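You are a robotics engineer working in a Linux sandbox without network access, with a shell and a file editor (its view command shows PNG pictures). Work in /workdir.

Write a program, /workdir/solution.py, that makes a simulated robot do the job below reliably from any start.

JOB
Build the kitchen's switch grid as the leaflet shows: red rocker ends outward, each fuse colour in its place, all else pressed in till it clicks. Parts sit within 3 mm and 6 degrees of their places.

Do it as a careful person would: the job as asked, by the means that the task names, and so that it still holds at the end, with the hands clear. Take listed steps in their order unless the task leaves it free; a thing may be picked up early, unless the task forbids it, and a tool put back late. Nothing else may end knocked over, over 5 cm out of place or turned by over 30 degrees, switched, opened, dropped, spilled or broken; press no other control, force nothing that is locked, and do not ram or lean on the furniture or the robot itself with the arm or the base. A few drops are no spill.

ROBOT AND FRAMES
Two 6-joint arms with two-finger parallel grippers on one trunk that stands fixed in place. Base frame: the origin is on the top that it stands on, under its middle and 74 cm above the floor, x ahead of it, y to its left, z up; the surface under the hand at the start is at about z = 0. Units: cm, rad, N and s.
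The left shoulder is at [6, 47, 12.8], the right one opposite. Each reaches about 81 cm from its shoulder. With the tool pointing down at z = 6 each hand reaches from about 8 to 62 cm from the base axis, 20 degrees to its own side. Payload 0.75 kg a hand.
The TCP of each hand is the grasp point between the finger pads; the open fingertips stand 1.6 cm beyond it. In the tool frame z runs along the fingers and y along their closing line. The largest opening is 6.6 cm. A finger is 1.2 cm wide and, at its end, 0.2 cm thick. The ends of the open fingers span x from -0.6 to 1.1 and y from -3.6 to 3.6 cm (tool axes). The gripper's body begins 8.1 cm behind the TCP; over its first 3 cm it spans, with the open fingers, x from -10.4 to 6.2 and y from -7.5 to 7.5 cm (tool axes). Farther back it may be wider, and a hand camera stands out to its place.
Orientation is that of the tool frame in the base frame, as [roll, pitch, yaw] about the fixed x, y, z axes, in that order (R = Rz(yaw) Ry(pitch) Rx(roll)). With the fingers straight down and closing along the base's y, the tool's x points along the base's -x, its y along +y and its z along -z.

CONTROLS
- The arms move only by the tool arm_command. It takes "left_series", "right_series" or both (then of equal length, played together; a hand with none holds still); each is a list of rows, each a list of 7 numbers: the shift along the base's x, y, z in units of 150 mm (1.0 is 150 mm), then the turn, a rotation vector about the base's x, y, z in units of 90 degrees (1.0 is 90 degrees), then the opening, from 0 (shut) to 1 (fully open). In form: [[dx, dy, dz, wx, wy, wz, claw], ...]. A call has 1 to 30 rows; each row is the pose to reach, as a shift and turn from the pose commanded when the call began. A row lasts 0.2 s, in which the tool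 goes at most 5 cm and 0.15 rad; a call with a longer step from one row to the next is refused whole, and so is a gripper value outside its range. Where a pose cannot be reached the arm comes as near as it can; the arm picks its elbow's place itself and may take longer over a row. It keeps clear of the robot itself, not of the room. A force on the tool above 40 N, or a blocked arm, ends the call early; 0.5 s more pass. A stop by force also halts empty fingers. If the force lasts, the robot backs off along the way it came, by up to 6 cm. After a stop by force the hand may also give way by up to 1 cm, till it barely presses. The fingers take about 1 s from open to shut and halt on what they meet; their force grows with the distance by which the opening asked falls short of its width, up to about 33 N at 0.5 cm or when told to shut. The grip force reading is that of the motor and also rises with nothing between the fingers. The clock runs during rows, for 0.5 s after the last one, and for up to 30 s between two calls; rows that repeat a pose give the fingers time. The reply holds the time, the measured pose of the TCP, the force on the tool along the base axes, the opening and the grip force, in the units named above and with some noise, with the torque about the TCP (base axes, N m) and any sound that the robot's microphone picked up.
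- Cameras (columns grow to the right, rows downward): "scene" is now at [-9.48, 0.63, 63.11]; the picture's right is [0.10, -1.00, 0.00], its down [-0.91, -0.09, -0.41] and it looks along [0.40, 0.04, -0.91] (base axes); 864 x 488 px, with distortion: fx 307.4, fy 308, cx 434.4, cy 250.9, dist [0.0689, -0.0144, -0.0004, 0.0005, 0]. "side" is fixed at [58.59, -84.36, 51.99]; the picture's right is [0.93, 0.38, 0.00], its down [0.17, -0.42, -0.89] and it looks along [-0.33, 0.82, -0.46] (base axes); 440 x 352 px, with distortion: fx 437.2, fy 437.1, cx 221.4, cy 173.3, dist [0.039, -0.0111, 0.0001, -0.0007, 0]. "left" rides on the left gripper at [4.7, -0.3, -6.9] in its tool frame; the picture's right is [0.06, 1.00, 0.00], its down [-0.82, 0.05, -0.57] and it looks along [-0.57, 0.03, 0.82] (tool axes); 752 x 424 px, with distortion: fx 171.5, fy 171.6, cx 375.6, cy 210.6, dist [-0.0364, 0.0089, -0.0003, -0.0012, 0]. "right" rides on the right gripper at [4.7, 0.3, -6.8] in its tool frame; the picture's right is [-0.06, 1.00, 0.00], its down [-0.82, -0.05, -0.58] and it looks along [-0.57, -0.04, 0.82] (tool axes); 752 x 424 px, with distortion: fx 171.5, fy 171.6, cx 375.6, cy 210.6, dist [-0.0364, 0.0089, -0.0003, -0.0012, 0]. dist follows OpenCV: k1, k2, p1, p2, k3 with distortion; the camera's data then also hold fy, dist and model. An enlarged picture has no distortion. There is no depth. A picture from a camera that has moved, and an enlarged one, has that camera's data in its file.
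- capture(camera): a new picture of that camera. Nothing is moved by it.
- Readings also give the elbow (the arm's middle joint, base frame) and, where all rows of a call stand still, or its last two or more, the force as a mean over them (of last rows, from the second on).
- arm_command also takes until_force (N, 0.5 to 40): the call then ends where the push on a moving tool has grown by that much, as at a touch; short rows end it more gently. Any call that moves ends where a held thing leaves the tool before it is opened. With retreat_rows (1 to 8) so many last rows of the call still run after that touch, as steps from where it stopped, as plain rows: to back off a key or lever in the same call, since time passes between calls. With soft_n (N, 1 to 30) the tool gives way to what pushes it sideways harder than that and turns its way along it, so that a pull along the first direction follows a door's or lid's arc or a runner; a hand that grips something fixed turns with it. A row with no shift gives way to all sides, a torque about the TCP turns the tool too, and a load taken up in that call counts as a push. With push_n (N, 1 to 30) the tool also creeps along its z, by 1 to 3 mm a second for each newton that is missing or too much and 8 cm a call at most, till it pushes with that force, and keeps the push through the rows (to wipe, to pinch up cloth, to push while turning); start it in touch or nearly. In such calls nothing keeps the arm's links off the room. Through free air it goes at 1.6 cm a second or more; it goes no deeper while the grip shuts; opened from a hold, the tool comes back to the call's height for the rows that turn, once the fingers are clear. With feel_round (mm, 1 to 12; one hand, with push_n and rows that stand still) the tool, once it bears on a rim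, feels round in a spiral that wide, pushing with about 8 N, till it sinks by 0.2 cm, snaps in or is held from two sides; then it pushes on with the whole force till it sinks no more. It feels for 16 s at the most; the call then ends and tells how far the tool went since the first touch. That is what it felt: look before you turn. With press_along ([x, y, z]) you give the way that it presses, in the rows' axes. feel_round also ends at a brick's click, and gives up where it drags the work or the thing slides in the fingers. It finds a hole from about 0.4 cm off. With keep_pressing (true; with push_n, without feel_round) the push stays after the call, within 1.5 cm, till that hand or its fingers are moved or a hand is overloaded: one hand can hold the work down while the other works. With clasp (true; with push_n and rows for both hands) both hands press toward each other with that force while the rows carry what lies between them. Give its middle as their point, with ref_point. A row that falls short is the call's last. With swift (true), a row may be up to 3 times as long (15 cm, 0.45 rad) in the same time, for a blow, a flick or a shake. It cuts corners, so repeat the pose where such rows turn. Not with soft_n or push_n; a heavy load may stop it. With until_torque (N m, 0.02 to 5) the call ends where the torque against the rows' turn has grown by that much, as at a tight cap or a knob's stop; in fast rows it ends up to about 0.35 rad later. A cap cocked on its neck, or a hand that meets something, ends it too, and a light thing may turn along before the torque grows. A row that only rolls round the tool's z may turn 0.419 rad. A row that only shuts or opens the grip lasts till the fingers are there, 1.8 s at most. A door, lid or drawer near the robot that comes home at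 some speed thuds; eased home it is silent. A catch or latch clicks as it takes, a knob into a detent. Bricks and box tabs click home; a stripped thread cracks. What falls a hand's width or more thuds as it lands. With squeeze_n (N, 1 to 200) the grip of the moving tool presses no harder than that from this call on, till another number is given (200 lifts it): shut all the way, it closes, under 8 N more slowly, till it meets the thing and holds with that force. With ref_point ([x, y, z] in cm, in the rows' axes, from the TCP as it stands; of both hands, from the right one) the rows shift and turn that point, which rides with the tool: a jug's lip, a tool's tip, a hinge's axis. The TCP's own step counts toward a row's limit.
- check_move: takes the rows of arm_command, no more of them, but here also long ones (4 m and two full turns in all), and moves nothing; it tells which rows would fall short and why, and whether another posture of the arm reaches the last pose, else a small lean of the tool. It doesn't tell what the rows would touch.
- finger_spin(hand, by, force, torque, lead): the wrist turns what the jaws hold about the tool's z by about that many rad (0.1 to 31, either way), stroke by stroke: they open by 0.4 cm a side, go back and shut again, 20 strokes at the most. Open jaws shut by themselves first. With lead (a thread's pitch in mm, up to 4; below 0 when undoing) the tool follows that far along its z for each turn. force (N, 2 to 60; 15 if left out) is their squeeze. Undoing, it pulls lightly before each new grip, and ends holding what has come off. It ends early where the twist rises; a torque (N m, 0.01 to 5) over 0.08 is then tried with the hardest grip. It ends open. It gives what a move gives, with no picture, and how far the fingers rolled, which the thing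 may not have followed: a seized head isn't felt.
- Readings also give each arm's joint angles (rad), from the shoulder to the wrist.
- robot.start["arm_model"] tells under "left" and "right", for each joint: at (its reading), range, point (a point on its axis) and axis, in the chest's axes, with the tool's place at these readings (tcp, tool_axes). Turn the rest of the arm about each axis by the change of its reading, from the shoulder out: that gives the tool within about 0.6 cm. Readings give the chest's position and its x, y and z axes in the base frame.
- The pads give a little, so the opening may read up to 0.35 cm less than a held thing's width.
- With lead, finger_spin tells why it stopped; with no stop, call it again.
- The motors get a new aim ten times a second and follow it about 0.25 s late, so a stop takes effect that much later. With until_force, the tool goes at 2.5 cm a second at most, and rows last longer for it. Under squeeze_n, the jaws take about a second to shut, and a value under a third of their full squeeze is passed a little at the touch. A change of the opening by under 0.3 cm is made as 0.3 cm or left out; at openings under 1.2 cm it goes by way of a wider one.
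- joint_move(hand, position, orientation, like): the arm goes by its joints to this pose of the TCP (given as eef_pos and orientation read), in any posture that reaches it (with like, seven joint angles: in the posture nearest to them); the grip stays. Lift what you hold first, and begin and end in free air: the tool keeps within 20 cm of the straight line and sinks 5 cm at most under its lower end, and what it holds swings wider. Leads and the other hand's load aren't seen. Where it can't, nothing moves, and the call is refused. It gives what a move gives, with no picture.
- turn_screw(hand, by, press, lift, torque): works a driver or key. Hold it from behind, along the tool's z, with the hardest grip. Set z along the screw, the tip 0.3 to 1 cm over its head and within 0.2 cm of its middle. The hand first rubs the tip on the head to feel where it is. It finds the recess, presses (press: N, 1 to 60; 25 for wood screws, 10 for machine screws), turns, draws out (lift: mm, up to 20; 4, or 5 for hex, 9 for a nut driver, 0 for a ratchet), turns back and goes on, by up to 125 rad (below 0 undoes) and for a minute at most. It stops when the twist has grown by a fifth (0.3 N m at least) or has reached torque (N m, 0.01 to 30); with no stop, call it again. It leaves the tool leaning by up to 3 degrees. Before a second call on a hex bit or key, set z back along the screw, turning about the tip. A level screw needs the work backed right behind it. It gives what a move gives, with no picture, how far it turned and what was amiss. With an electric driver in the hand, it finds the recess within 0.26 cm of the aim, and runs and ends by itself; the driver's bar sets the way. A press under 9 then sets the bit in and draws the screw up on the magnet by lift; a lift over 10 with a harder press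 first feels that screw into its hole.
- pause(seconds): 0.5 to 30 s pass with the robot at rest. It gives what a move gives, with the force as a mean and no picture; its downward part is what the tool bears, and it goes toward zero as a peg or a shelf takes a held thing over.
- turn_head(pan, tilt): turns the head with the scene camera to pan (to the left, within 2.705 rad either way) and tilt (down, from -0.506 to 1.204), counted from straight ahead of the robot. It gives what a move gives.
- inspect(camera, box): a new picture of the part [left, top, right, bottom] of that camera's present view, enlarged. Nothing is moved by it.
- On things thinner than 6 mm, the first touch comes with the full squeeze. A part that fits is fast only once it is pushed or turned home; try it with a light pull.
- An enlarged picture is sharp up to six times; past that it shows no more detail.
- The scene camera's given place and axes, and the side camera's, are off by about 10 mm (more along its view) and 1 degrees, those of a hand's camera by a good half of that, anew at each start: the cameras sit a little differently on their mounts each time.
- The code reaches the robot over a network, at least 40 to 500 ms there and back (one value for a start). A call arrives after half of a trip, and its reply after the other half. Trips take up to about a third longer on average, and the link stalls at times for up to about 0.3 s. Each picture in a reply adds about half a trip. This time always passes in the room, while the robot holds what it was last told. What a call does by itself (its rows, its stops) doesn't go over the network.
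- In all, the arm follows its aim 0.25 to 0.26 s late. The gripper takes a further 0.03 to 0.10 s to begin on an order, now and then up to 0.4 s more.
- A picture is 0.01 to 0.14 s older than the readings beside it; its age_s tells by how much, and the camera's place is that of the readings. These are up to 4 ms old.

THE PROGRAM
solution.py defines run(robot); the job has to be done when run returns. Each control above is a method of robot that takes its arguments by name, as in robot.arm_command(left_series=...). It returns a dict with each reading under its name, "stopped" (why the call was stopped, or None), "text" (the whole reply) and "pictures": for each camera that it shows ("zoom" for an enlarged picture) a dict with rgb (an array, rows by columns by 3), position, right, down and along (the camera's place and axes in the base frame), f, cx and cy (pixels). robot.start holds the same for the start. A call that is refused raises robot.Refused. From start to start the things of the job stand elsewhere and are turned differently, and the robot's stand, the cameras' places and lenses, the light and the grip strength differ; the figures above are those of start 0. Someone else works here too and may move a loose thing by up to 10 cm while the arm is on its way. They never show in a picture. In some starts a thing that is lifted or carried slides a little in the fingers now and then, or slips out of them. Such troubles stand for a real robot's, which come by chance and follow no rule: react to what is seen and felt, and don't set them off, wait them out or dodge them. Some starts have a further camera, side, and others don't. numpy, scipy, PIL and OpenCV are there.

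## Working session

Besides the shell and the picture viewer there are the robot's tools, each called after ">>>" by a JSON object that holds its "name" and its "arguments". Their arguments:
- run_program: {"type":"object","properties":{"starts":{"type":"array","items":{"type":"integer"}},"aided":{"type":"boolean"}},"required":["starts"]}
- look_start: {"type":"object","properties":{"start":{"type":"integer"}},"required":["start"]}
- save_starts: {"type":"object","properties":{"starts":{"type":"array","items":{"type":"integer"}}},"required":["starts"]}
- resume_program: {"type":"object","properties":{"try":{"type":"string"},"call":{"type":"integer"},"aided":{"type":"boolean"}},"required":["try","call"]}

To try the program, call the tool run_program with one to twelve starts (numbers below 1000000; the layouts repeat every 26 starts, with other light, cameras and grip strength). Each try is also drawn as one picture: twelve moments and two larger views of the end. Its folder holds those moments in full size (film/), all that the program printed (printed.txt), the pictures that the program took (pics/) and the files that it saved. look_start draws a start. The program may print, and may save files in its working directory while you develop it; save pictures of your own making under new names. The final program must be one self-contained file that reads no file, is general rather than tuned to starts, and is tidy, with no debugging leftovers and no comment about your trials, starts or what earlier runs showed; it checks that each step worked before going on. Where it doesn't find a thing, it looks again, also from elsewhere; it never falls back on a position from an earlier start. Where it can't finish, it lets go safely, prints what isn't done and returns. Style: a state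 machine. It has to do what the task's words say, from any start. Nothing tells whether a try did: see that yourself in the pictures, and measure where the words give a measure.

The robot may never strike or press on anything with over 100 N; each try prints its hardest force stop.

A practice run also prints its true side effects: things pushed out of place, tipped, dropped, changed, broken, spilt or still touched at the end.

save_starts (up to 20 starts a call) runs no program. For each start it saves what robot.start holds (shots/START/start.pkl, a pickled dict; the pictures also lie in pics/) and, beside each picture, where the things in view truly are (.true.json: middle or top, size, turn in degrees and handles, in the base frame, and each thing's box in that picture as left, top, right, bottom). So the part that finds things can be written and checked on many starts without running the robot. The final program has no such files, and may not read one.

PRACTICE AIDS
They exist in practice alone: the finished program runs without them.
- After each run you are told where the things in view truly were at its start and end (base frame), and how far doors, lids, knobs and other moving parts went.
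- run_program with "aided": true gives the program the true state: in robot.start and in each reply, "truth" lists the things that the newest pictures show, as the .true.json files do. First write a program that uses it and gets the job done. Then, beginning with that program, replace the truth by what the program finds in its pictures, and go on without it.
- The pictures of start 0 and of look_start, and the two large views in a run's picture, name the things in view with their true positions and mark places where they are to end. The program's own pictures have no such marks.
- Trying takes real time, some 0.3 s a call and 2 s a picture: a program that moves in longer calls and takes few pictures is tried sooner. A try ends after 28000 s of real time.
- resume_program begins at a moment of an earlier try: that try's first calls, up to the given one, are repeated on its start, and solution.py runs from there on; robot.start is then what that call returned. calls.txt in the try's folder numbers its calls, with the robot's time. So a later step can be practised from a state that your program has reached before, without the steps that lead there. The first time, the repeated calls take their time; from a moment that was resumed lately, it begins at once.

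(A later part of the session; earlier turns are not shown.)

```bash
cd /workdir; cat src/c_vision.py src/d_search.py
```

```text
# ---------------------------------------------------------------- pictures

# For each colour, as logarithms: red and blue against green, their spreads, darkest, lightest and usual brightness
# against the mat.
PALETTE = np.array([
    (-0.16, -0.18, 0.045, 0.05, -1.2, 0.3, 0.0),    # MAT
    (0.13, -0.25, 0.055, 0.075, -1.0, 0.45, 0.0),   # WOOD
    (0.0, -0.01, 0.035, 0.05, -0.15, 1.0, 0.45),    # WHITE
    (-0.02, 0.04, 0.045, 0.06, -0.85, 0.2, -0.1),   # GREY
    (0.0, 0.0, 0.035, 0.05, -0.5, 0.6, 0.25),       # SILVER
    (-0.01, 0.03, 0.05, 0.08, -2.0, -0.45, -0.7),   # SLATE
    (0.02, -0.03, 0.06, 0.085, -3.0, -0.65, -1.0),  # BLACK
    (1.15, -0.1, 0.3, 0.15, -2.0, -0.3, -0.8),      # RED
    (0.305, -0.31, 0.055, 0.115, -1.5, -0.2, -0.5), # BROWN
    (0.25, -0.85, 0.13, 0.3, -0.9, 0.4, 0.0),       # GOLD
    (0.05, -0.08, 0.15, 0.2, -3.0, -0.2, -1.0),     # HOLE
    (0.03, -0.03, 0.12, 0.12, -1.0, 0.7, 0.0),      # METAL
    (0.0, -0.02, 0.07, 0.1, -3.0, -0.3, -0.9),      # FINGER
    (0.0, 0.0, 9.0, 9.0, -9.0, 9.0, 0.0),           # UNKNOWN
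], np.float32)
NEUTRAL_OVER_MAT = np.array([0.165, 0.0, 0.19])


def colour_cast(rgb):
    """The factors that make white neutral, found from the green mat; None where too little of it shows."""
    logs = np.log(cv2.GaussianBlur(rgb, (0, 0), 1.5)[::2, ::2].reshape(-1, 3) + 4.0)
    tones = logs - logs[:, 1:2]
    mat = (tones[:, 0] + tones[:, 2] < -0.25) & (tones[:, 0] < 0.04) & (logs[:, 1] > 3.9) & (logs[:, 1] < 5.2)
    return np.exp(-np.median(tones[mat], 0) - NEUTRAL_OVER_MAT) if mat.mean() > 0.02 else None


def likeness(tones, colour):
    """How well tones (brightness, red, blue in the last axis) go with a colour or an array of colours: 0 to 1."""
    red, blue, red_spread, blue_spread, darkest, lightest, _ = np.moveaxis(PALETTE[colour], -1, 0)
    light = tones[..., 0]
    outside = np.maximum(np.maximum(darkest - light, light - lightest), 0) / np.float32(0.15)
    miss = ((tones[..., 1] - red) / red_spread) ** 2 + ((tones[..., 2] - blue) / blue_spread) ** 2 + outside ** 2
    return 1 / (1 + (miss / 4) ** 2)


class View:
    """An undistorted picture, its colours set against the mat's, and the pose of its camera."""

    def __init__(self, picture, T, cast):
        self.T, self.f, self.centre = T, picture['f'], np.array([picture['cx'], picture['cy']])
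        self.rgb = picture['rgb']
        self.size = np.array(self.rgb.shape[1::-1])
        smooth = cv2.GaussianBlur(self.rgb.astype(np.float32), (0, 0), 0.8)
        balanced = smooth * cast.astype(np.float32)
        burnt = np.clip((smooth.max(2, keepdims=True) - 235) / 15, 0, 1) * (smooth.min(2, keepdims=True) > 205)
        balanced += burnt * (balanced[..., 1:2] - balanced)
        sample = self.tones(balanced[::6, ::6] / 130).reshape(-1, 3) * (0, 1, 1)
        ground = np.maximum(likeness(sample, MAT), likeness(sample, WOOD)) > 0.7
        green = balanced[::6, ::6, 1].ravel()
        brightness = np.percentile(green[ground], 65) if ground.mean() > 0.05 else 130.0
        self.image = balanced / np.float32(np.clip(brightness, 70, 200))

    @staticmethod
    def tones(colours):
        logs = np.log(colours + np.float32(0.05))
        green = logs[..., 1]
        return np.stack([green - np.float32(0.05), logs[..., 0] - green, logs[..., 2] - green], -1)

    def pixels(self, points):
        seen = apply(inv(self.T), points)
        return self.f * seen[..., :2] / np.maximum(seen[..., 2:], 0.5) + self.centre

    def rays(self, pixels):
        flat = (np.asarray(pixels) - self.centre) / self.f
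        return unit(np.concatenate([flat, np.ones_like(flat[..., :1])], -1) @ self.T[:3, :3].T)

    def shows(self, pixels, margin=3):
        return ((pixels > margin) & (pixels < self.size - 1 - margin)).all(-1)

    def covered(self, placed):
        """A mask of the pixels that some shapes cover with anything but wood."""
        mask = np.zeros(self.image.shape[:2], np.float32)
        for shape, T in placed:
            for solid in shape.solids:
                if solid.colour != WOOD:
                    cv2.fillConvexPoly(mask, cv2.convexHull(self.pixels(apply(T, solid.corners)).astype(np.int32)), 1)
        return cv2.dilate(mask, np.ones((3, 3)))

    def colours(self, pixels):
        """The colours at a two-dimensional array of pixels."""
        return cv2.remap(self.image, pixels.astype(np.float32), None, cv2.INTER_LINEAR, borderMode=cv2.BORDER_REPLICATE)


def trace(placed, eye, rays):
    """What rays meet among (shape, pose) pairs: length, colour, face normal and the pair's index (-1 for none)."""
    length, colour = np.full(len(rays), np.inf), np.full(len(rays), UNKNOWN)
    normal, index = np.tile(EZ, (len(rays), 1)), np.full(len(rays), -1)
    for k, (shape, T) in enumerate(placed):
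        towards = apply(T, shape.middle) - eye
        near = np.flatnonzero(towards @ towards - np.maximum(rays @ towards, 0) ** 2 < shape.radius ** 2)
        if len(near):
            reach, face = shape.cast(apply(inv(T), eye), rays[near] @ T[:3, :3])
            first = reach < length[near]
            near, face = near[first], face[first]
            length[near], colour[near] = reach[first], shape.colours[shape.solid_of[face]]
            normal[near], index[near] = shape.normals[face] @ T[:3, :3].T, k
    return length, colour, normal, index


class Outline:
    """The edges of some shapes that a view should show, with the colours to be expected on both sides."""

    def __init__(self, view, placed, others=(), most=900):
        eye = view.T[:3, 3]
        rows = []
        for shape, T in placed:
            points, along, n1, n2 = shape.edges
            sight = apply(inv(T), eye) - points
            front1, front2 = (sight * n1).sum(1) > 0, (sight * n2).sum(1) > 0
            keep = (front1 != front2) | (front1 & ((n1 * n2).sum(1) < 0.85))
            rows.append(np.c_[apply(T, points[keep]), along[keep] @ T[:3, :3].T])
        rows = np.vstack(rows)
        rows = rows[view.shows(view.pixels(rows[:, :3]), 5) & ((rows[:, :3] - eye) @ view.T[:3, 2] > 1)]
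        if len(rows) > most:
            rows = rows[np.linspace(0, len(rows) - 1, most).astype(int)]
        points, along = rows[:, :3], rows[:, 3:]
        pixels, across = self.project(view, points, along)
        rays = view.rays(np.vstack([pixels - 1.8 * across, pixels, pixels + 1.8 * across]))
        length, colour, normal, _ = (np.array(np.split(a, 3)) for a in trace([*placed, *others], eye, rays))
        distance = np.linalg.norm(points - eye, axis=1)
        light = PALETTE[colour, 6] + 0.35 * (normal[..., 2] - 1)
        light += np.where((colour == UNKNOWN) & np.isin(colour[::-1], (GREY, BROWN, RED)), np.nan, 0)
        bent = (normal[0] * normal[2]).sum(1) < 0.85
        distinct = (colour[0] != colour[2]) | bent | (np.abs(np.minimum(length[0], 1e4) - np.minimum(length[2], 1e4)) > 0.5)
        keep = (length[1] > distance - 0.12) & (length.min(0) > distance - 1.0) & distinct & (colour[::2] != FINGER).any(0)
        self.points, self.along, self.sides = points[keep], along[keep], colour[::2, keep]
        self.step = np.nan_to_num(light[2] - light[0])[keep]

    @staticmethod
    def project(view, points, along):
        pixels = view.pixels(points)
        tangent = unit(view.pixels(points + 0.01 * along) - pixels)
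        return pixels, tangent[:, ::-1] * (-1, 1)

    def search(self, view, motion, reach):
        """For each edge point after the motion: the best pixel within reach across the edge, and its worth."""
        pixels, across = self.project(view, apply(motion, self.points), self.along @ motion[:3, :3].T)
        steps = np.arange(-reach - 2, reach + 3)
        line = pixels[:, None] + steps[:, None] * across[:, None]
        aside = across[:, None, ::-1] * (-1.2, 1.2)
        colours = (view.colours(line) + view.colours(line + aside) + view.colours(line - aside)) / 3
        tones = view.tones(colours)
        before, after = tones[:, :-4], tones[:, 4:]
        left, right = self.sides[0][:, None], self.sides[1][:, None]
        fitting = (0.12 + 0.88 * likeness(before, left)) * (0.12 + 0.88 * likeness(after, right))
        fitting *= 1 - 0.6 * np.where(left == UNKNOWN, likeness(before, right), (right == UNKNOWN) * likeness(after, left))
        fitting *= np.where((after[..., 0] - before[..., 0]) * self.step[:, None] * (np.abs(self.step[:, None]) > 0.2) < 0, 0.25, 1)
        slope = np.linalg.norm(colours[:, 2:] - colours[:, :-2], axis=2)
        peak = (slope[:, 1:-1] >= slope[:, :-2]) & (slope[:, 1:-1] > slope[:, 2:])
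        contrast = slope[:, 1:-1] / (colours[:, 2:-2, 1] + 0.3)
        worth = peak * fitting * contrast ** 2 / (contrast ** 2 + 0.06 ** 2)
        best = (worth * np.exp(-(steps[2:-2] / (1.3 * reach)) ** 2)).argmax(1)
        rows = np.arange(len(best))
        a, b, c = (slope[rows, best + k] for k in range(3))
        shift = steps[2:-2][best] + np.clip(0.5 * (a - c) / np.minimum(a - 2 * b + c, -1e-6), -1, 1)
        return pixels + shift[:, None] * across, across, worth[rows, best]


class Fit:
    """Shapes moved as one body till their edges lie on those of a view.

    T is the body's pose, information its weight as a nudge, and support the share of edges that were found.
    spread is what is known beforehand: six standard deviations or a 6 x 6 information matrix."""

    def __init__(self, view, placed, T, others=(), reaches=(10, 6, 3, 2), spread=(2, 2, 2, 0.3, 0.3, 0.3), most=900):
        prior = np.diag(1 / np.square(spread)) if np.ndim(spread) == 1 else spread
        self.T, self.information, self.support, self.count = T, np.zeros((6, 6)), 0.0, 0
        eye, (right, down, ahead) = view.T[:3, 3], view.T[:3, :3].T
        for stage, reach in enumerate(reaches):
            if stage % 2 == 0:
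                drawn = self.T
                outline = Outline(view, [(shape, drawn @ inv(T) @ own) for shape, own in placed], others, most)
                if len(outline.points) < 8:
                    self.support = 0.0
                    return
            found, across, worth = outline.search(view, self.T @ inv(drawn), reach)
            sideways = across @ np.array([right, down])
            planes = sideways - ((found - view.centre) / view.f * across).sum(1)[:, None] * ahead
            for tolerance in np.maximum(reach / np.array([1.2, 2.0, 3.0]), 0.7):
                points = apply(self.T @ inv(drawn), outline.points)
                gradient = planes * (view.f / np.maximum((points - eye) @ ahead, 0.5))[:, None]
                miss = -(gradient * (points - eye)).sum(1)
                J = np.c_[gradient, np.cross(points - self.T[:3, 3], gradient)]
                weight = worth / (1 + (miss / tolerance) ** 2) ** 2 / max(1.0, tolerance) ** 2 / 4
                self.information = J.T @ (J * weight[:, None])
                pull = J.T @ (weight * miss) + prior @ offset(T, self.T)
                self.T = nudged(self.T, np.linalg.solve(self.information + prior, pull))
        self.count = len(worth)
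        self.support = float((worth * np.exp(-0.5 * miss ** 2)).mean())


# ---------------------------------------------------------------- finding things in pictures

def square_grid(count, step):
    """Points (x, y) of a grid about the origin, as an array of rows and columns."""
    line = (np.arange(count) - (count - 1) / 2) * step
    return np.stack(np.meshgrid(line, line), -1)


def sight_axes(rays):
    """For each ray a rotation whose z runs along it."""
    side = unit(np.cross(rays, np.where(np.abs(rays[..., :1]) < 0.9, EX, EY)))
    return np.stack([side, np.cross(rays, side), rays], -1)


class Cover:
    """How a thing's colours agree with the pixels that it would cover, apart from what the others hide."""

    def __init__(self, view, thing, others=(), count=40):
        eye = view.T[:3, 3]
        step = 2 * thing.shape.radius / count
        points = thing.middle + square_grid(count, step).reshape(-1, 2) @ sight_axes(unit(thing.middle - eye))[:, :2].T
        pixels = view.pixels(points)
        _, colour, _, index = trace([thing, *others], eye, unit(points - eye))
        own = (index == 0) & view.shows(pixels)
        self.colour, self.area = colour[own], own.sum() * step ** 2
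        tones = view.tones(view.colours(pixels[None])[0, own])
        self.match = likeness(tones, self.colour)
        ground = np.maximum(likeness(tones, MAT), likeness(tones, WOOD))
        self.gain = float((1.4 * self.match - 0.4 - 0.8 * ground).sum() * step ** 2)
        around = (index != 0) & np.isin(colour, (WOOD, UNKNOWN)) & view.shows(pixels)
        tones = view.tones(view.colours(pixels[None])[0, around])
        self.spill = float(likeness(tones, thing.shape.colours[0]).sum() / (around.sum() + 50))

    def share(self, colour):
        return float(self.match[self.colour == colour].sum() / ((self.colour == colour).sum() + 1))


def find_level_thing(view, placed, height, yaws, middle, span):
    """Level poses within span of the middle where some shapes go best with the view's colours, the best first."""
    eye, step = view.T[:3, 3], 0.5
    top = height + placed[0][0].high[2]
    count = int(2 * placed[0][0].radius / step) + 12
    around = square_grid(count + int(2 * span / step), step)
    pixels = view.pixels(np.dstack([around + middle, np.full(around.shape[:2], top)]))
    tones, shown = view.tones(view.colours(pixels)), view.shows(pixels)
    evidence = {colour: 2 * likeness(tones, colour) - 1 for colour in (SLATE, SILVER)}
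    evidence[WOOD] = likeness(tones, WOOD) - likeness(tones, MAT)
    evidence[WHITE] = 2 * np.maximum(likeness(tones, WHITE), likeness(tones, GREY)) - 1
    rays = unit(np.c_[square_grid(count, step).reshape(-1, 2) + middle, np.full(count ** 2, top)] - eye)
    found = []
    for yaw in yaws:
        colours = trace([(shape, level(*middle, height, yaw) @ T) for shape, T in placed], eye, rays)[1].reshape(count, count)
        scores, area = 0, 0
        for colour in evidence.keys() & set(colours.ravel()):
            inside = (colours == colour).astype(np.float32)
            near = cv2.dilate(inside, np.ones((7, 7)))
            scores = scores + cv2.matchTemplate((evidence[colour] * shown).astype(np.float32), 2 * inside - near, cv2.TM_CCORR)
            area += near.sum()
        _, score, _, corner = cv2.minMaxLoc(scores)
        found.append((score / area, level(*(middle + np.array(corner) * step - span), height, yaw)))
    return [T for _, T in sorted(found, key=lambda entry: -entry[0])]


class Templates:
    """Small pictures of a part from all sides, for a first guess at its pose."""

    SIDE = 22

    def __init__(self, shape, colours):
        self.shape, self.step = shape, (2 * shape.radius + 0.3) / self.SIDE
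        count = 3 * self.SIDE
        grid = square_grid(count, self.step / 3).reshape(-1, 2)
        heights = 1 - (np.arange(180) + 0.5) / 90
        angles = np.arange(180) * np.pi * (3 - 5 ** 0.5)
        sights = np.c_[np.sqrt(1 - heights ** 2)[:, None] * np.c_[np.cos(angles), np.sin(angles)], heights]
        pictures, turns = [], []
        for axes in sight_axes(sights[sights[:, 0] > 0]):
            eye = shape.middle - 35 * axes[:, 2]
            colour = trace([(shape, np.eye(4))], eye, unit(35 * axes[:, 2] + grid @ axes[:, :2].T))[1].reshape(count, count)
            layers = np.dstack([colour == c for c in colours] + [colour != UNKNOWN]).astype(np.float32)
            for angle in np.arange(0, 360, 15):
                spin = cv2.getRotationMatrix2D(((count - 1) / 2, (count - 1) / 2), float(-angle), 1)
                pictures.append(cv2.resize(cv2.warpAffine(layers, spin, (count, count)), (self.SIDE, self.SIDE),
                                           interpolation=cv2.INTER_AREA).ravel())
                turns.append(rot(EZ * np.radians(angle)) @ axes.T)
        self.pictures, self.turns = np.array(pictures), np.array(turns)

    def guesses(self, view, layers, points, ups, most, each):
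        """For the best few of the points: the likeliest poses of a part whose middle lies there, first
        in any turn and then in the stances that have one of the ups upward."""
        axes = sight_axes(unit(points - view.T[:3, 3]))
        grid = square_grid(self.SIDE, self.step).reshape(-1, 2)
        pixels = view.pixels(points[:, None] + grid @ axes[:, :, :2].transpose(0, 2, 1)).astype(np.float32)
        patches = cv2.remap(layers, pixels, None, cv2.INTER_LINEAR).reshape(len(points), -1)
        scores = patches @ self.pictures.T * self.step ** 2
        groups = []
        while len(groups) < most and scores.max() > 0.05 * self.shape.radius ** 2:
            apart = np.linalg.norm(points - points[scores.max(1).argmax()], axis=1)
            near = np.flatnonzero(apart < 0.3 * self.shape.radius)
            best, where = scores[near].max(0), near[scores[near].argmax(0)]
            turns = axes[where] @ self.turns
            found = poses(points[where] - turns @ self.shape.middle, turns)
            standing = [k for up in ups for k in self.unlike(np.where(turns[:, 2] @ up > 0.96, best, -np.inf), 2)
                        if best[k] > best.max() - 0.25 * self.shape.radius ** 2]
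            groups.append((found[self.unlike(best, each)], found[standing]))
            scores[apart < 0.8 * self.shape.radius] = -np.inf
        return groups

    def unlike(self, scores, count):
        """The numbers of the best pictures that differ clearly in their turn."""
        scores, numbers = scores.copy(), []
        while len(numbers) < count and scores.max() > -np.inf:
            numbers.append(scores.argmax())
            for alike in (self.turns[numbers[-1]], self.turns[numbers[-1]] * (-1, -1, 1)):
                scores[(self.turns * alike).sum((1, 2)) > 1 + 2 * np.cos(0.5)] = -np.inf
        return numbers


FAMILIES = {'module': ('holder', (WHITE, GREY)), 'grommet': ('grommet', (BLACK,)),
            **{kind: (kind, (colour, METAL)) for kind, colour in FUSES.items()}}


def stances(x_lean, y_lean):
    """What is upward in a part's frame as it stands on its foot, its head or one of its sides."""
    sides = [rot(axis * way * np.radians(angle)) @ EZ for axis, angle in ((EY, x_lean), (EX, y_lean)) for way in (-1, 1)]
    return np.array([EZ, -EZ, *sides])


UPS = {'module': stances(86, 88), 'grommet': stances(90, 62), **dict.fromkeys(FUSES, stances(86, 86))}
FREE, ON_TABLE = (1, 1, 1, 0.3, 0.3, 0.3), (0.8, 0.8, 0.02, 0.006, 0.006, 0.3)


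def family_of(kind):
    return 'module' if kind in ('switch', 'holder') else kind


@functools.lru_cache(maxsize=None)
def templates(family):
    kind, colours = FAMILIES['red fuse' if family in FUSES else family]
    return templates('red fuse') if family in FUSES and family != 'red fuse' else Templates(SHAPES[kind], colours)


class Sighting(Thing):
    """A small part fitted to a view, with a score for how much of the picture it explains."""

    def __init__(self, view, kind, T, others, reach=0.5, spread=FREE):
        shape = SHAPES[kind]
        scale = view.f / np.linalg.norm(apply(T, shape.middle) - view.T[:3, 3])
        first = int(np.clip(reach * scale, 3, 22))
        self.fit = Fit(view, [(shape, T)], T, others, (first, (first + 2) // 2, (first + 8) // 4, 2), spread, 260)
        super().__init__(kind, self.fit.T)
        self.cover, self.spread, self.eye = Cover(view, self, others), spread, view.T[:3, 3]
        self.score = self.cover.gain + self.cover.area * (0.8 * self.fit.support + 0.1 * (spread == ON_TABLE) * (1 + (kind in FUSES)))
        self.quality = self.score / max(self.cover.area, 0.6 * shape.radius ** 2)
        self.plausible = self.quality > 0.55 and self.fit.support > 0.2 and self.cover.spill < 0.25


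def rested(thing, eye, relief):
    """The thing's pose, slid along the line of sight till it touches what is under it."""
    sight = unit(thing.middle - eye)
    shifts = np.arange(-5, 5, 0.025)[:, None] * sight
    points = apply(thing.T, thing.shape.corners) + shifts[:, None]
    free = np.flatnonzero((points[..., 2] >= relief.at(points, -0.4)).all(1))
    return shifted(thing.T, shifts[free[-1] if len(free) else 0])


def toppled(kind, T):
    """The turn of a part in the stance nearest to a pose."""
    ups = UPS[family_of(kind)]
    up = T[:3, :3] @ ups[(ups @ T[2, :3]).argmax()]
    return rot(unit(np.cross(up, EZ)) * np.arccos(min(up[2], 1))) @ T[:3, :3]


def standing(view, kind, T, others, relief):
    """The sighting of a part in the stance nearest to a pose, as a list that is empty if it cannot stand there."""
    shape, R = SHAPES[kind], toppled(kind, T)
    T = pose(apply(T, shape.middle) - R @ shape.middle, R)
    for reach in (0.5, 0.25):
        T = rested(Thing(kind, T), view.T[:3, 3], relief)
        sighting = Sighting(view, kind, T, others, reach, ON_TABLE)
        T = sighting.T
        if abs(rested(sighting, view.T[:3, 3], relief)[2, 3] - T[2, 3]) < 0.15:
            borne = relief.at(sighting.middle, 0.4) > apply(T, shape.corners)[:, 2].min() - 0.15
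            return [sighting] if borne else []
    return []


def best_sighting(view, kind, free, stood, others, relief):
    """The best fit from some guesses at a part's pose: in any turn, and in its stances."""
    best = max((Sighting(view, kind, T, others) for T in free), key=lambda s: s.score)
    if kind != 'grommet' and best.quality > 0.25:
        best = max([best, *(s for T in [best.T, *stood] for s in standing(view, kind, T, others, relief))], key=lambda s: s.score)
    if kind != 'grommet' and best.quality > 0.5 and best.spread == FREE:
        about_middle = [pose(best.shape.middle) @ turn(axis, angle) @ pose(-best.shape.middle)
                        for axis, angle in ((EZ, -1), (EZ, -0.5), (EZ, 0.5), (EZ, 1), (EX, -0.3), (EX, 0.3), (EY, -0.3), (EY, 0.3))]
        best = max([best, *(Sighting(view, kind, best.T @ T, others) for T in about_middle)], key=lambda s: s.score)
    if family_of(kind) == 'module' and best.quality > 0.5:
        best = max(module_variants(view, best, others), key=lambda s: s.score)
    return best


def module_variants(view, sighting, others):
    """A module as a holder and as a switch either way round; only its top tells them apart."""
    variants = [Sighting(view, kind, T, others, 0.25, sighting.spread) for kind, T in
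                (('holder', sighting.T), ('switch', sighting.T), ('switch', sighting.T @ HALF_TURN))]
    for variant in variants:
        variant.score += 2 * variant.cover.share(RED) + variant.cover.share(HOLE)
    return variants


def find_parts(view, families, points, others, relief, most=6, each=5):
    """Sightings of small parts whose middles lie at about some of the points (a grid, or several at other heights)."""
    eye = view.T[:3, 3]
    scale = view.f / np.median(np.linalg.norm(points - eye, axis=1))
    pixels = view.pixels(points)
    points, pixels = points[view.shows(pixels)], pixels[view.shows(pixels)].astype(int)
    if not len(points):
        return []
    tones = view.tones(view.image)
    ground = np.maximum(likeness(tones, MAT), likeness(tones, WOOD))
    free = 1 - view.covered(others)
    sightings = []
    for family in families:
        kind, colours = FAMILIES[family]
        layers = np.dstack([1.4 * likeness(tones, colour) for colour in colours] + [-0.4 - 0.8 * ground]) * free[..., None]
        width = int(scale * (2.2 if family == 'module' else 1.3))
        filled = layers[..., :-1].max(2) if family == 'module' else layers[..., 0]
        likely = cv2.blur(filled * (1 - ground), (width, width)) - 1.2 * cv2.blur(filled * (1 - ground), (5 * width, 5 * width))
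        likely = likely[pixels[:, 1], pixels[:, 0]]
        chosen = np.argsort(-likely)[:min(700, (likely > (0.45 if family == 'module' else 0.3)).sum())]
        if not len(chosen):
            continue
        layers = cv2.GaussianBlur(layers, (0, 0), 0.35 * scale * templates(family).step)
        for loose, stood in templates(family).guesses(view, layers, points[chosen], UPS[family], most, each):
            sightings.append(best_sighting(view, kind, loose, stood, others, relief))
    return sightings
```

```bash
cd /workdir; cat src/e_chain.py src/f_arm.py
```

```text
# ---------------------------------------------------------------- kinematics

def spin(axis, angles):
    """Rotations about the x, y or z axis (0, 1, 2) for an array of angles."""
    R = np.zeros(np.shape(angles) + (3, 3))
    a, b = (axis + 1) % 3, (axis + 2) % 3
    R[..., axis, axis] = 1
    R[..., a, a] = R[..., b, b] = np.cos(angles)
    R[..., b, a] = np.sin(angles)
    R[..., a, b] = -R[..., b, a]
    return R


def poses(positions, R):
    T = np.zeros(np.broadcast_shapes(np.shape(positions)[:-1], R.shape[:-2]) + (4, 4))
    T[..., :3, :3], T[..., :3, 3], T[..., 3, 3] = R, positions, 1
    return T


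class Chain:
    """One arm's six joints: waist, shoulder, elbow, forearm roll, wrist and tool roll."""

    AXES = (2, 1, 1, 0, 1, 0)
    TOOL = np.array([-EZ, EY, EX]).T

    def __init__(self, model, chest):
        real = [k for k, axis in enumerate(model['axis']) if np.any(axis)]
        at, limits, points, axes = (np.array(model[key])[real] for key in ('at', 'range', 'point', 'axis'))
        self.shoulder = points[1] + chest
        self.upper, self.fore, self.hand = np.linalg.norm(np.diff([*points[[1, 2, 4]], model['tcp']], axis=0), axis=1)
        q = self.angles(pose(model['tcp'] + chest, np.array(model['tool_axes']).T))
        signs = np.sign((self.joints(q)[0] * axes).sum(1))
        self.limits = np.sort(q[:, None] + signs[:, None] * (limits - at[:, None]), axis=1)

    def joints(self, q):
        """Each joint's axis and a point on it, and the tool's pose."""
        R, point, axes, points = np.eye(3), self.shoulder, [], []
        for angle, axis, length in zip(q, self.AXES, (0, self.upper, self.fore, 0, self.hand, 0)):
            R = R @ spin(axis, angle)
            axes.append(R[:, axis])
            points.append(point)
            point = point + length * R[:, 0]
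        return np.array(axes), np.array(points), pose(point, R @ self.TOOL)

    def tool(self, q):
        return self.joints(q)[2]

    def jacobian(self, q, point):
        """How each joint nudges a frame that rides with the tool at this point."""
        axes, points, _ = self.joints(q)
        return np.vstack([np.cross(axes, point - points).T, axes.T])

    def levers(self, q):
        """How far each joint lifts the hand's weight, in units of 30 cm per rad."""
        return self.jacobian(q, apply(self.tool(q), (-2, 0, -12)))[2] / 30

    def angles(self, T):
        """The joint angles for tool poses; the elbow is straight where they are out of reach."""
        x, y, z = np.moveaxis(T[..., :3, 3] - self.hand * T[..., :3, 2] - self.shoulder, -1, 0)
        waist, far = np.arctan2(y, x), np.sqrt(x * x + y * y + z * z)
        elbow = np.arccos(np.clip((far ** 2 - self.upper ** 2 - self.fore ** 2) / (2 * self.upper * self.fore), -1, 1))
        shoulder = -np.arctan2(z, np.hypot(x, y)) - np.arctan2(self.fore * np.sin(elbow), self.upper + self.fore * np.cos(elbow))
        M = spin(1, -shoulder - elbow) @ spin(2, -waist) @ T[..., :3, :3] @ self.TOOL.T
        return np.stack([waist, shoulder, elbow, np.arctan2(M[..., 1, 0], -M[..., 2, 0]),
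                         np.arccos(np.clip(M[..., 0, 0], -1, 1)), np.arctan2(M[..., 0, 1], M[..., 0, 2])], -1)


# ---------------------------------------------------------------- one arm with its camera

class Trouble(Exception):
    """A step did not work out."""


def camera_pose(picture):
    axes = np.array([picture['right'], picture['down'], picture['along']]).T
    return pose(picture['position'], Rotation.from_matrix(axes).as_matrix())


def enlarge(robot, camera, whole, direction, f):
    """An enlarged picture of about this focal length, centred on a direction in the camera's axes."""
    size = np.array(whole['rgb'].shape[1::-1])
    half = size / 2 * min(whole['f'] / f, 1)
    middle = np.clip(whole['f'] * direction[:2] / max(direction[2], 0.1) + (whole['cx'], whole['cy']), half, size - half)
    return robot.inspect(camera=camera, box=[int(v) for v in (*(middle - half), *(middle + half))])['pictures']['zoom']


class Calibration:
    """A Kalman filter from joint readings to the true pose of the finger tips.

    It holds the joints' offsets, their yield under the hand's weight, their play, and nudges of base and tip."""

    TIP = pose((0.35, 0, 1.6))
    SPREAD = np.array([[0.02, 0.015, 0.015, 0.04, 0.04, 0.04], [1e-4, 0.006, 0.006, 0.012, 0.012, 1e-4],
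                       [0.002, 0.002, 0.002, 0.004, 0.004, 0.004], [1.5, 1.5, 0.2, 0.003, 0.003, 0.003],
                       [0.25, 0.1, 0.15, 0.012, 0.012, 0.012]])
    NOISE = np.array([0.02, 0.02, 0.02, 0.0015, 0.0015, 0.0015])

    def __init__(self, chain):
        self.chain = chain
        self.values = np.zeros((5, 6))
        self.covariance = np.diag(self.SPREAD.ravel() ** 2)

    def offsets(self, q):
        return self.values[0] + self.values[1] * self.chain.levers(q) + self.values[2]

    def tip(self, q):
        return nudged(np.eye(4), self.values[3]) @ self.chain.tool(q + self.offsets(q)) @ nudged(self.TIP, self.values[4])

    def rough_angles(self, tips):
        tools = inv(nudged(np.eye(4), self.values[3])) @ tips @ inv(nudged(self.TIP, self.values[4]))
        return self.chain.angles(tools) - self.values[0]

    def angles(self, tip):
        q = self.rough_angles(tip)
        return q + self.values[0] - self.offsets(q)

    def travelled(self, angle):
        """What was learnt about the play fades as the joints turn."""
        kept = np.ones((5, 6))
        kept[2] = np.exp(-0.05 - angle / 0.6)
        self.values *= kept
        kept = kept.ravel()
        self.covariance = self.covariance * np.outer(kept, kept) + np.diag((1 - kept ** 2) * self.SPREAD.ravel() ** 2)

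    def slopes(self, q, point):
        tip = self.tip(q)
        J = self.chain.jacobian(q + self.offsets(q), point - self.values[3, :3])
        base, hand = (np.block([[R, np.cross(R.T, point - origin).T], [np.zeros((3, 3)), R]])
                      for R, origin in ((np.eye(3), self.values[3, :3]), (tip[:3, :3], tip[:3, 3])))
        return np.hstack([J, J * self.chain.levers(q), J, base, hand])

    def doubt(self, q, point):
        H = self.slopes(q, point)
        return H @ self.covariance @ H.T

    def learn(self, q, mount, seen, information):
        """Takes in where a picture shows the camera to be."""
        information = information - information @ np.linalg.solve(information + np.diag(self.NOISE ** -2), information)
        start = self.values.copy()
        for _ in range(2):
            H = self.slopes(q, seen[:3, 3])
            gain = self.covariance @ H.T @ np.linalg.solve(information @ H @ self.covariance @ H.T + np.eye(6), information)
            miss = offset(seen, self.tip(q) @ mount) + H @ (self.values - start).ravel()
            self.values = start + (gain @ miss).reshape(5, 6)
        self.covariance = self.covariance - gain @ H @ self.covariance
        self.covariance = (self.covariance + self.covariance.T) / 2


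class Arm:
    """Moves the finger tips to poses in the world, allowing for the sag, friction and softness of the joints."""

    SAG = np.array([0, -0.007, -0.002, 0, -0.002, 0])
    SAG_BY_LEVER = np.array([0, 0.007, 0.0045, 0.016, 0.026, 0])
    FRICTION = np.array([0.005, 0.0088, 0.0078, 0.0026, 0.002, 0.0045])
    STIFFNESS = np.array([6500, 18500, 19000, 5000, 4500, 900])    # N cm per rad
    FULL_OPENING = 6.68
    FAST, CALM, SLOW = (8.0, 0.28), (3.0, 0.09), (0.8, 0.04)       # cm and rad a row

    def __init__(self, robot, hand):
        self.robot, self.hand, self.side = robot, hand, 1 if hand == 'left' else -1
        self.chain = Chain(robot.start['arm_model'][hand], np.array(robot.start['chest position']))
        self.calibration = Calibration(self.chain)
        self.read(robot.start)
        self.whole = robot.start['pictures'][hand]
        self.lens = inv(self.chain.tool(self.q)) @ camera_pose(self.whole)
        self.mount = inv(Calibration.TIP) @ self.lens
        self.cast = colour_cast(self.whole['rgb'])
        self.claw, self.held, self.clicked = 1.0, None, False
        self.forget_aim()

    @property
    def tip(self):
        return self.calibration.tip(self.q)

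    def read(self, reply):
        R = Rotation.from_euler('xyz', reply[self.hand + '_orientation']).as_matrix()
        self.q = self.chain.angles(pose(reply[self.hand + '_eef_pos'], R))
        self.width, self.force = reply[self.hand + '_grip_width'], np.array(reply[self.hand + '_ft_force'])

    def sag(self, q):
        return self.SAG + self.SAG_BY_LEVER * self.chain.levers(q)

    def yielding(self, q, force):
        return self.chain.jacobian(q, apply(self.chain.tool(q), Calibration.TIP[:3, 3]))[:3].T @ force / self.STIFFNESS

    def forget_aim(self):
        """The commanded pose is not reported, so it is estimated: here anew, and after each free move better."""
        self.aim = self.q + self.sag(self.q) + self.yielding(self.q, -self.force)
        self.aim_variance = np.full(6, 0.02 ** 2)

    def observe_aim(self, before):
        step = self.q - before
        lag = self.aim - self.q - self.sag(self.q)
        moved = np.abs(step) > 0.004
        miss = lag - np.where(moved, self.FRICTION * np.sign(step), np.clip(lag, -1.2 * self.FRICTION, 1.2 * self.FRICTION))
        self.aim_variance += (0.002 * min(np.abs(step).max(), 1.5)) ** 2 + 1e-7
        gain = np.where(moved | (miss != 0), self.aim_variance / (self.aim_variance + 0.003 ** 2), 0)
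        self.aim = self.aim - gain * miss
        self.aim_variance *= 1 - gain

    def can_reach(self, tips, margin=0.0):
        """Which tip poses keep the joints off their limits, the elbow bent and the wrist out of line."""
        q = self.calibration.rough_angles(tips)
        inside = (q > self.chain.limits[:, 0] + 0.08 + margin) & (q < self.chain.limits[:, 1] - 0.08 - margin)
        return inside.all(-1) & (q[..., 2] > 0.25 + 2 * margin) & (q[..., 4] > 0.25 + margin)

    def stretch(self, a, b, pace):
        """Tool poses, one a row, from one set of joint angles to another; the tool keeps to a straight line."""
        start, end = self.chain.tool(a), self.chain.tool(b)
        for count in itertools.count(max(1, int(np.linalg.norm(end[:3, 3] - start[:3, 3]) / pace[0]))):
            shares = np.arange(count + 1) / count
            shares = shares * shares * (3 - 2 * shares) if pace == self.FAST else shares
            way = [pose(start[:3, 3] + s * (end[:3, 3] - start[:3, 3]), self.chain.tool(a + s * (b - a))[:3, :3]) for s in shares]
            if (np.array([gap(u, v) for u, v in zip(way, way[1:])]) < 1.45 * np.array(pace)).all():
                return way[1:]

    def move(self, *steps, pace=CALM, force=None, touching=False, hold=0):
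        """Goes through steps, each a pose of the tips or an opening in cm; force is the push meant at the poses."""
        rows, aim, q, before = [], self.aim, self.q, self.q
        for step in steps:
            if np.ndim(step):
                goal = self.calibration.angles(step)
                target = goal + self.sag(goal) + self.FRICTION * np.tanh((goal - q) / 0.003)
                target += 0 if force is None else self.yielding(goal, force)
                rows += [(T, self.claw) for T in self.stretch(aim, target, pace)]
                aim, q = target, goal
            else:
                self.claw = min(step / self.FULL_OPENING, 1.0)
                rows.append((self.chain.tool(aim), self.claw))
        rows += rows[-1:] * (hold + (pace == self.FAST))
        try:
            self.play(rows, pace == self.FAST)
        finally:
            self.calibration.travelled(np.abs(self.q - before).max())
        if force is None and not touching:
            self.observe_aim(before)

    def settle(self, goal, tolerance, pace=CALM, tries=2):
        """Goes to a pose, and again where friction has left the tips off it."""
        self.move(goal, pace=pace)
        for _ in range(tries):
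            print('      settle', (offset(self.tip, goal) * (10, 10, 10, 1e3, 1e3, 1e3)).round(1))  # dev
            distance, angle = gap(self.tip, goal)
            if distance + 3 * angle < tolerance:
                break
            self.aim_variance += 0.004 ** 2
            self.move(goal)

    def play(self, rows, swift):
        while rows:
            start = self.chain.tool(self.aim)
            steps = [offset(T, start) for T, _ in rows[:30]]
            count = next((k for k, step in enumerate(steps) if np.linalg.norm(step[3:]) > 3.05), len(steps))
            count = next((k for k in range(1, count) if np.linalg.norm(steps[k][3:] - steps[k - 1][3:]) > 1), count)
            series = [[*(step[:3] / 15).tolist(), *(step[3:] / (np.pi / 2)).tolist(), float(claw)]
                      for step, (_, claw) in zip(steps[:count], rows)]
            reply = self.robot.arm_command(**{self.hand + '_series': series}, swift=swift)
            self.read(reply)
            self.clicked |= any(sound in str(reply.get('heard')) for sound in ('snap', 'click'))
            if any(word in reply['text'] for word in ('heard', 'short', 'stopped')): print('   TEXT', ' | '.join(l for l in reply['text'].split('\n') if not l.startswith(('left', 'right', 'chest', 'head', 'time')))[:300])  # dev
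            self.aim, rows = self.chain.angles(rows[count - 1][0]), rows[count:]
            if reply['stopped']:
                self.forget_aim()
                raise Trouble(f'the {self.hand} arm was stopped: {reply["stopped"]}')

    def look(self, point=(0, 0, 3), zoom=2.0):
        """A view from the hand's camera, centred on a point in the tip frame."""
        picture = enlarge(self.robot, self.hand, self.whole, apply(inv(self.mount), point), zoom * self.whole['f'])
        self.q = self.chain.angles(camera_pose(picture) @ inv(self.lens))
        if self.cast is None:
            self.cast = colour_cast(picture['rgb'])
        view = View(picture, self.tip @ self.mount, np.ones(3) if self.cast is None else self.cast)
        view.q = self.q
        return view

    def in_view(self):
        """The fingers and what they hold, as (shape, pose) pairs."""
        held = [] if self.held is None else [(self.held.shape, self.tip @ self.held.T)]
        return [(fingers_shape(round(self.width, 2)), self.tip), *held]

    def find_fingers(self, views):
        """Measures how the camera sits on the hand, from the outline of the open fingers near their ends."""
        shape, spread = Shape(fingers_shape(round(self.width, 2)).solids, 0.06), (3, 3, 3, 0.01, 0.01, 0.012)
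        shape.edges = [column[shape.edges[0][:, 2] > -3.6] for column in shape.edges]
        shifts = itertools.product(np.linspace(-1.6, 1.6, 4), np.linspace(-1.8, 1.8, 5), np.linspace(-2, 2, 5))
        starts, found = [pose(shift) for shift in shifts], []
        for view in views:
            view.T = self.mount
        for view in views:
            T = max((Fit(view, [(shape, T)], T, (), (20, 12, 6, 3), spread, 200) for T in starts), key=lambda fit: fit.support).T
            found.append([Fit(other, [(shape, T)], T, (), (3, 2, 2), spread) for other in views])
            if np.mean([fit.support for fit in found[-1]]) > 0.55:
                break
        fits = max(found, key=lambda fits: sum(fit.support for fit in fits))
        step = np.median([offset(fit.T, np.eye(4)) for fit in fits], axis=0)
        print('fingers', self.hand, step.round(3), [round(float(np.mean([f.support for f in fs])), 2) for fs in found], np.ptp([f.T[:3, 3] for f in fits], axis=0).round(2))  # dev
        if np.mean([fit.support for fit in fits]) < 0.35:
            raise Trouble(f'the {self.hand} camera does not show its fingers')
        self.mount = inv(nudged(np.eye(4), step)) @ self.mount
```

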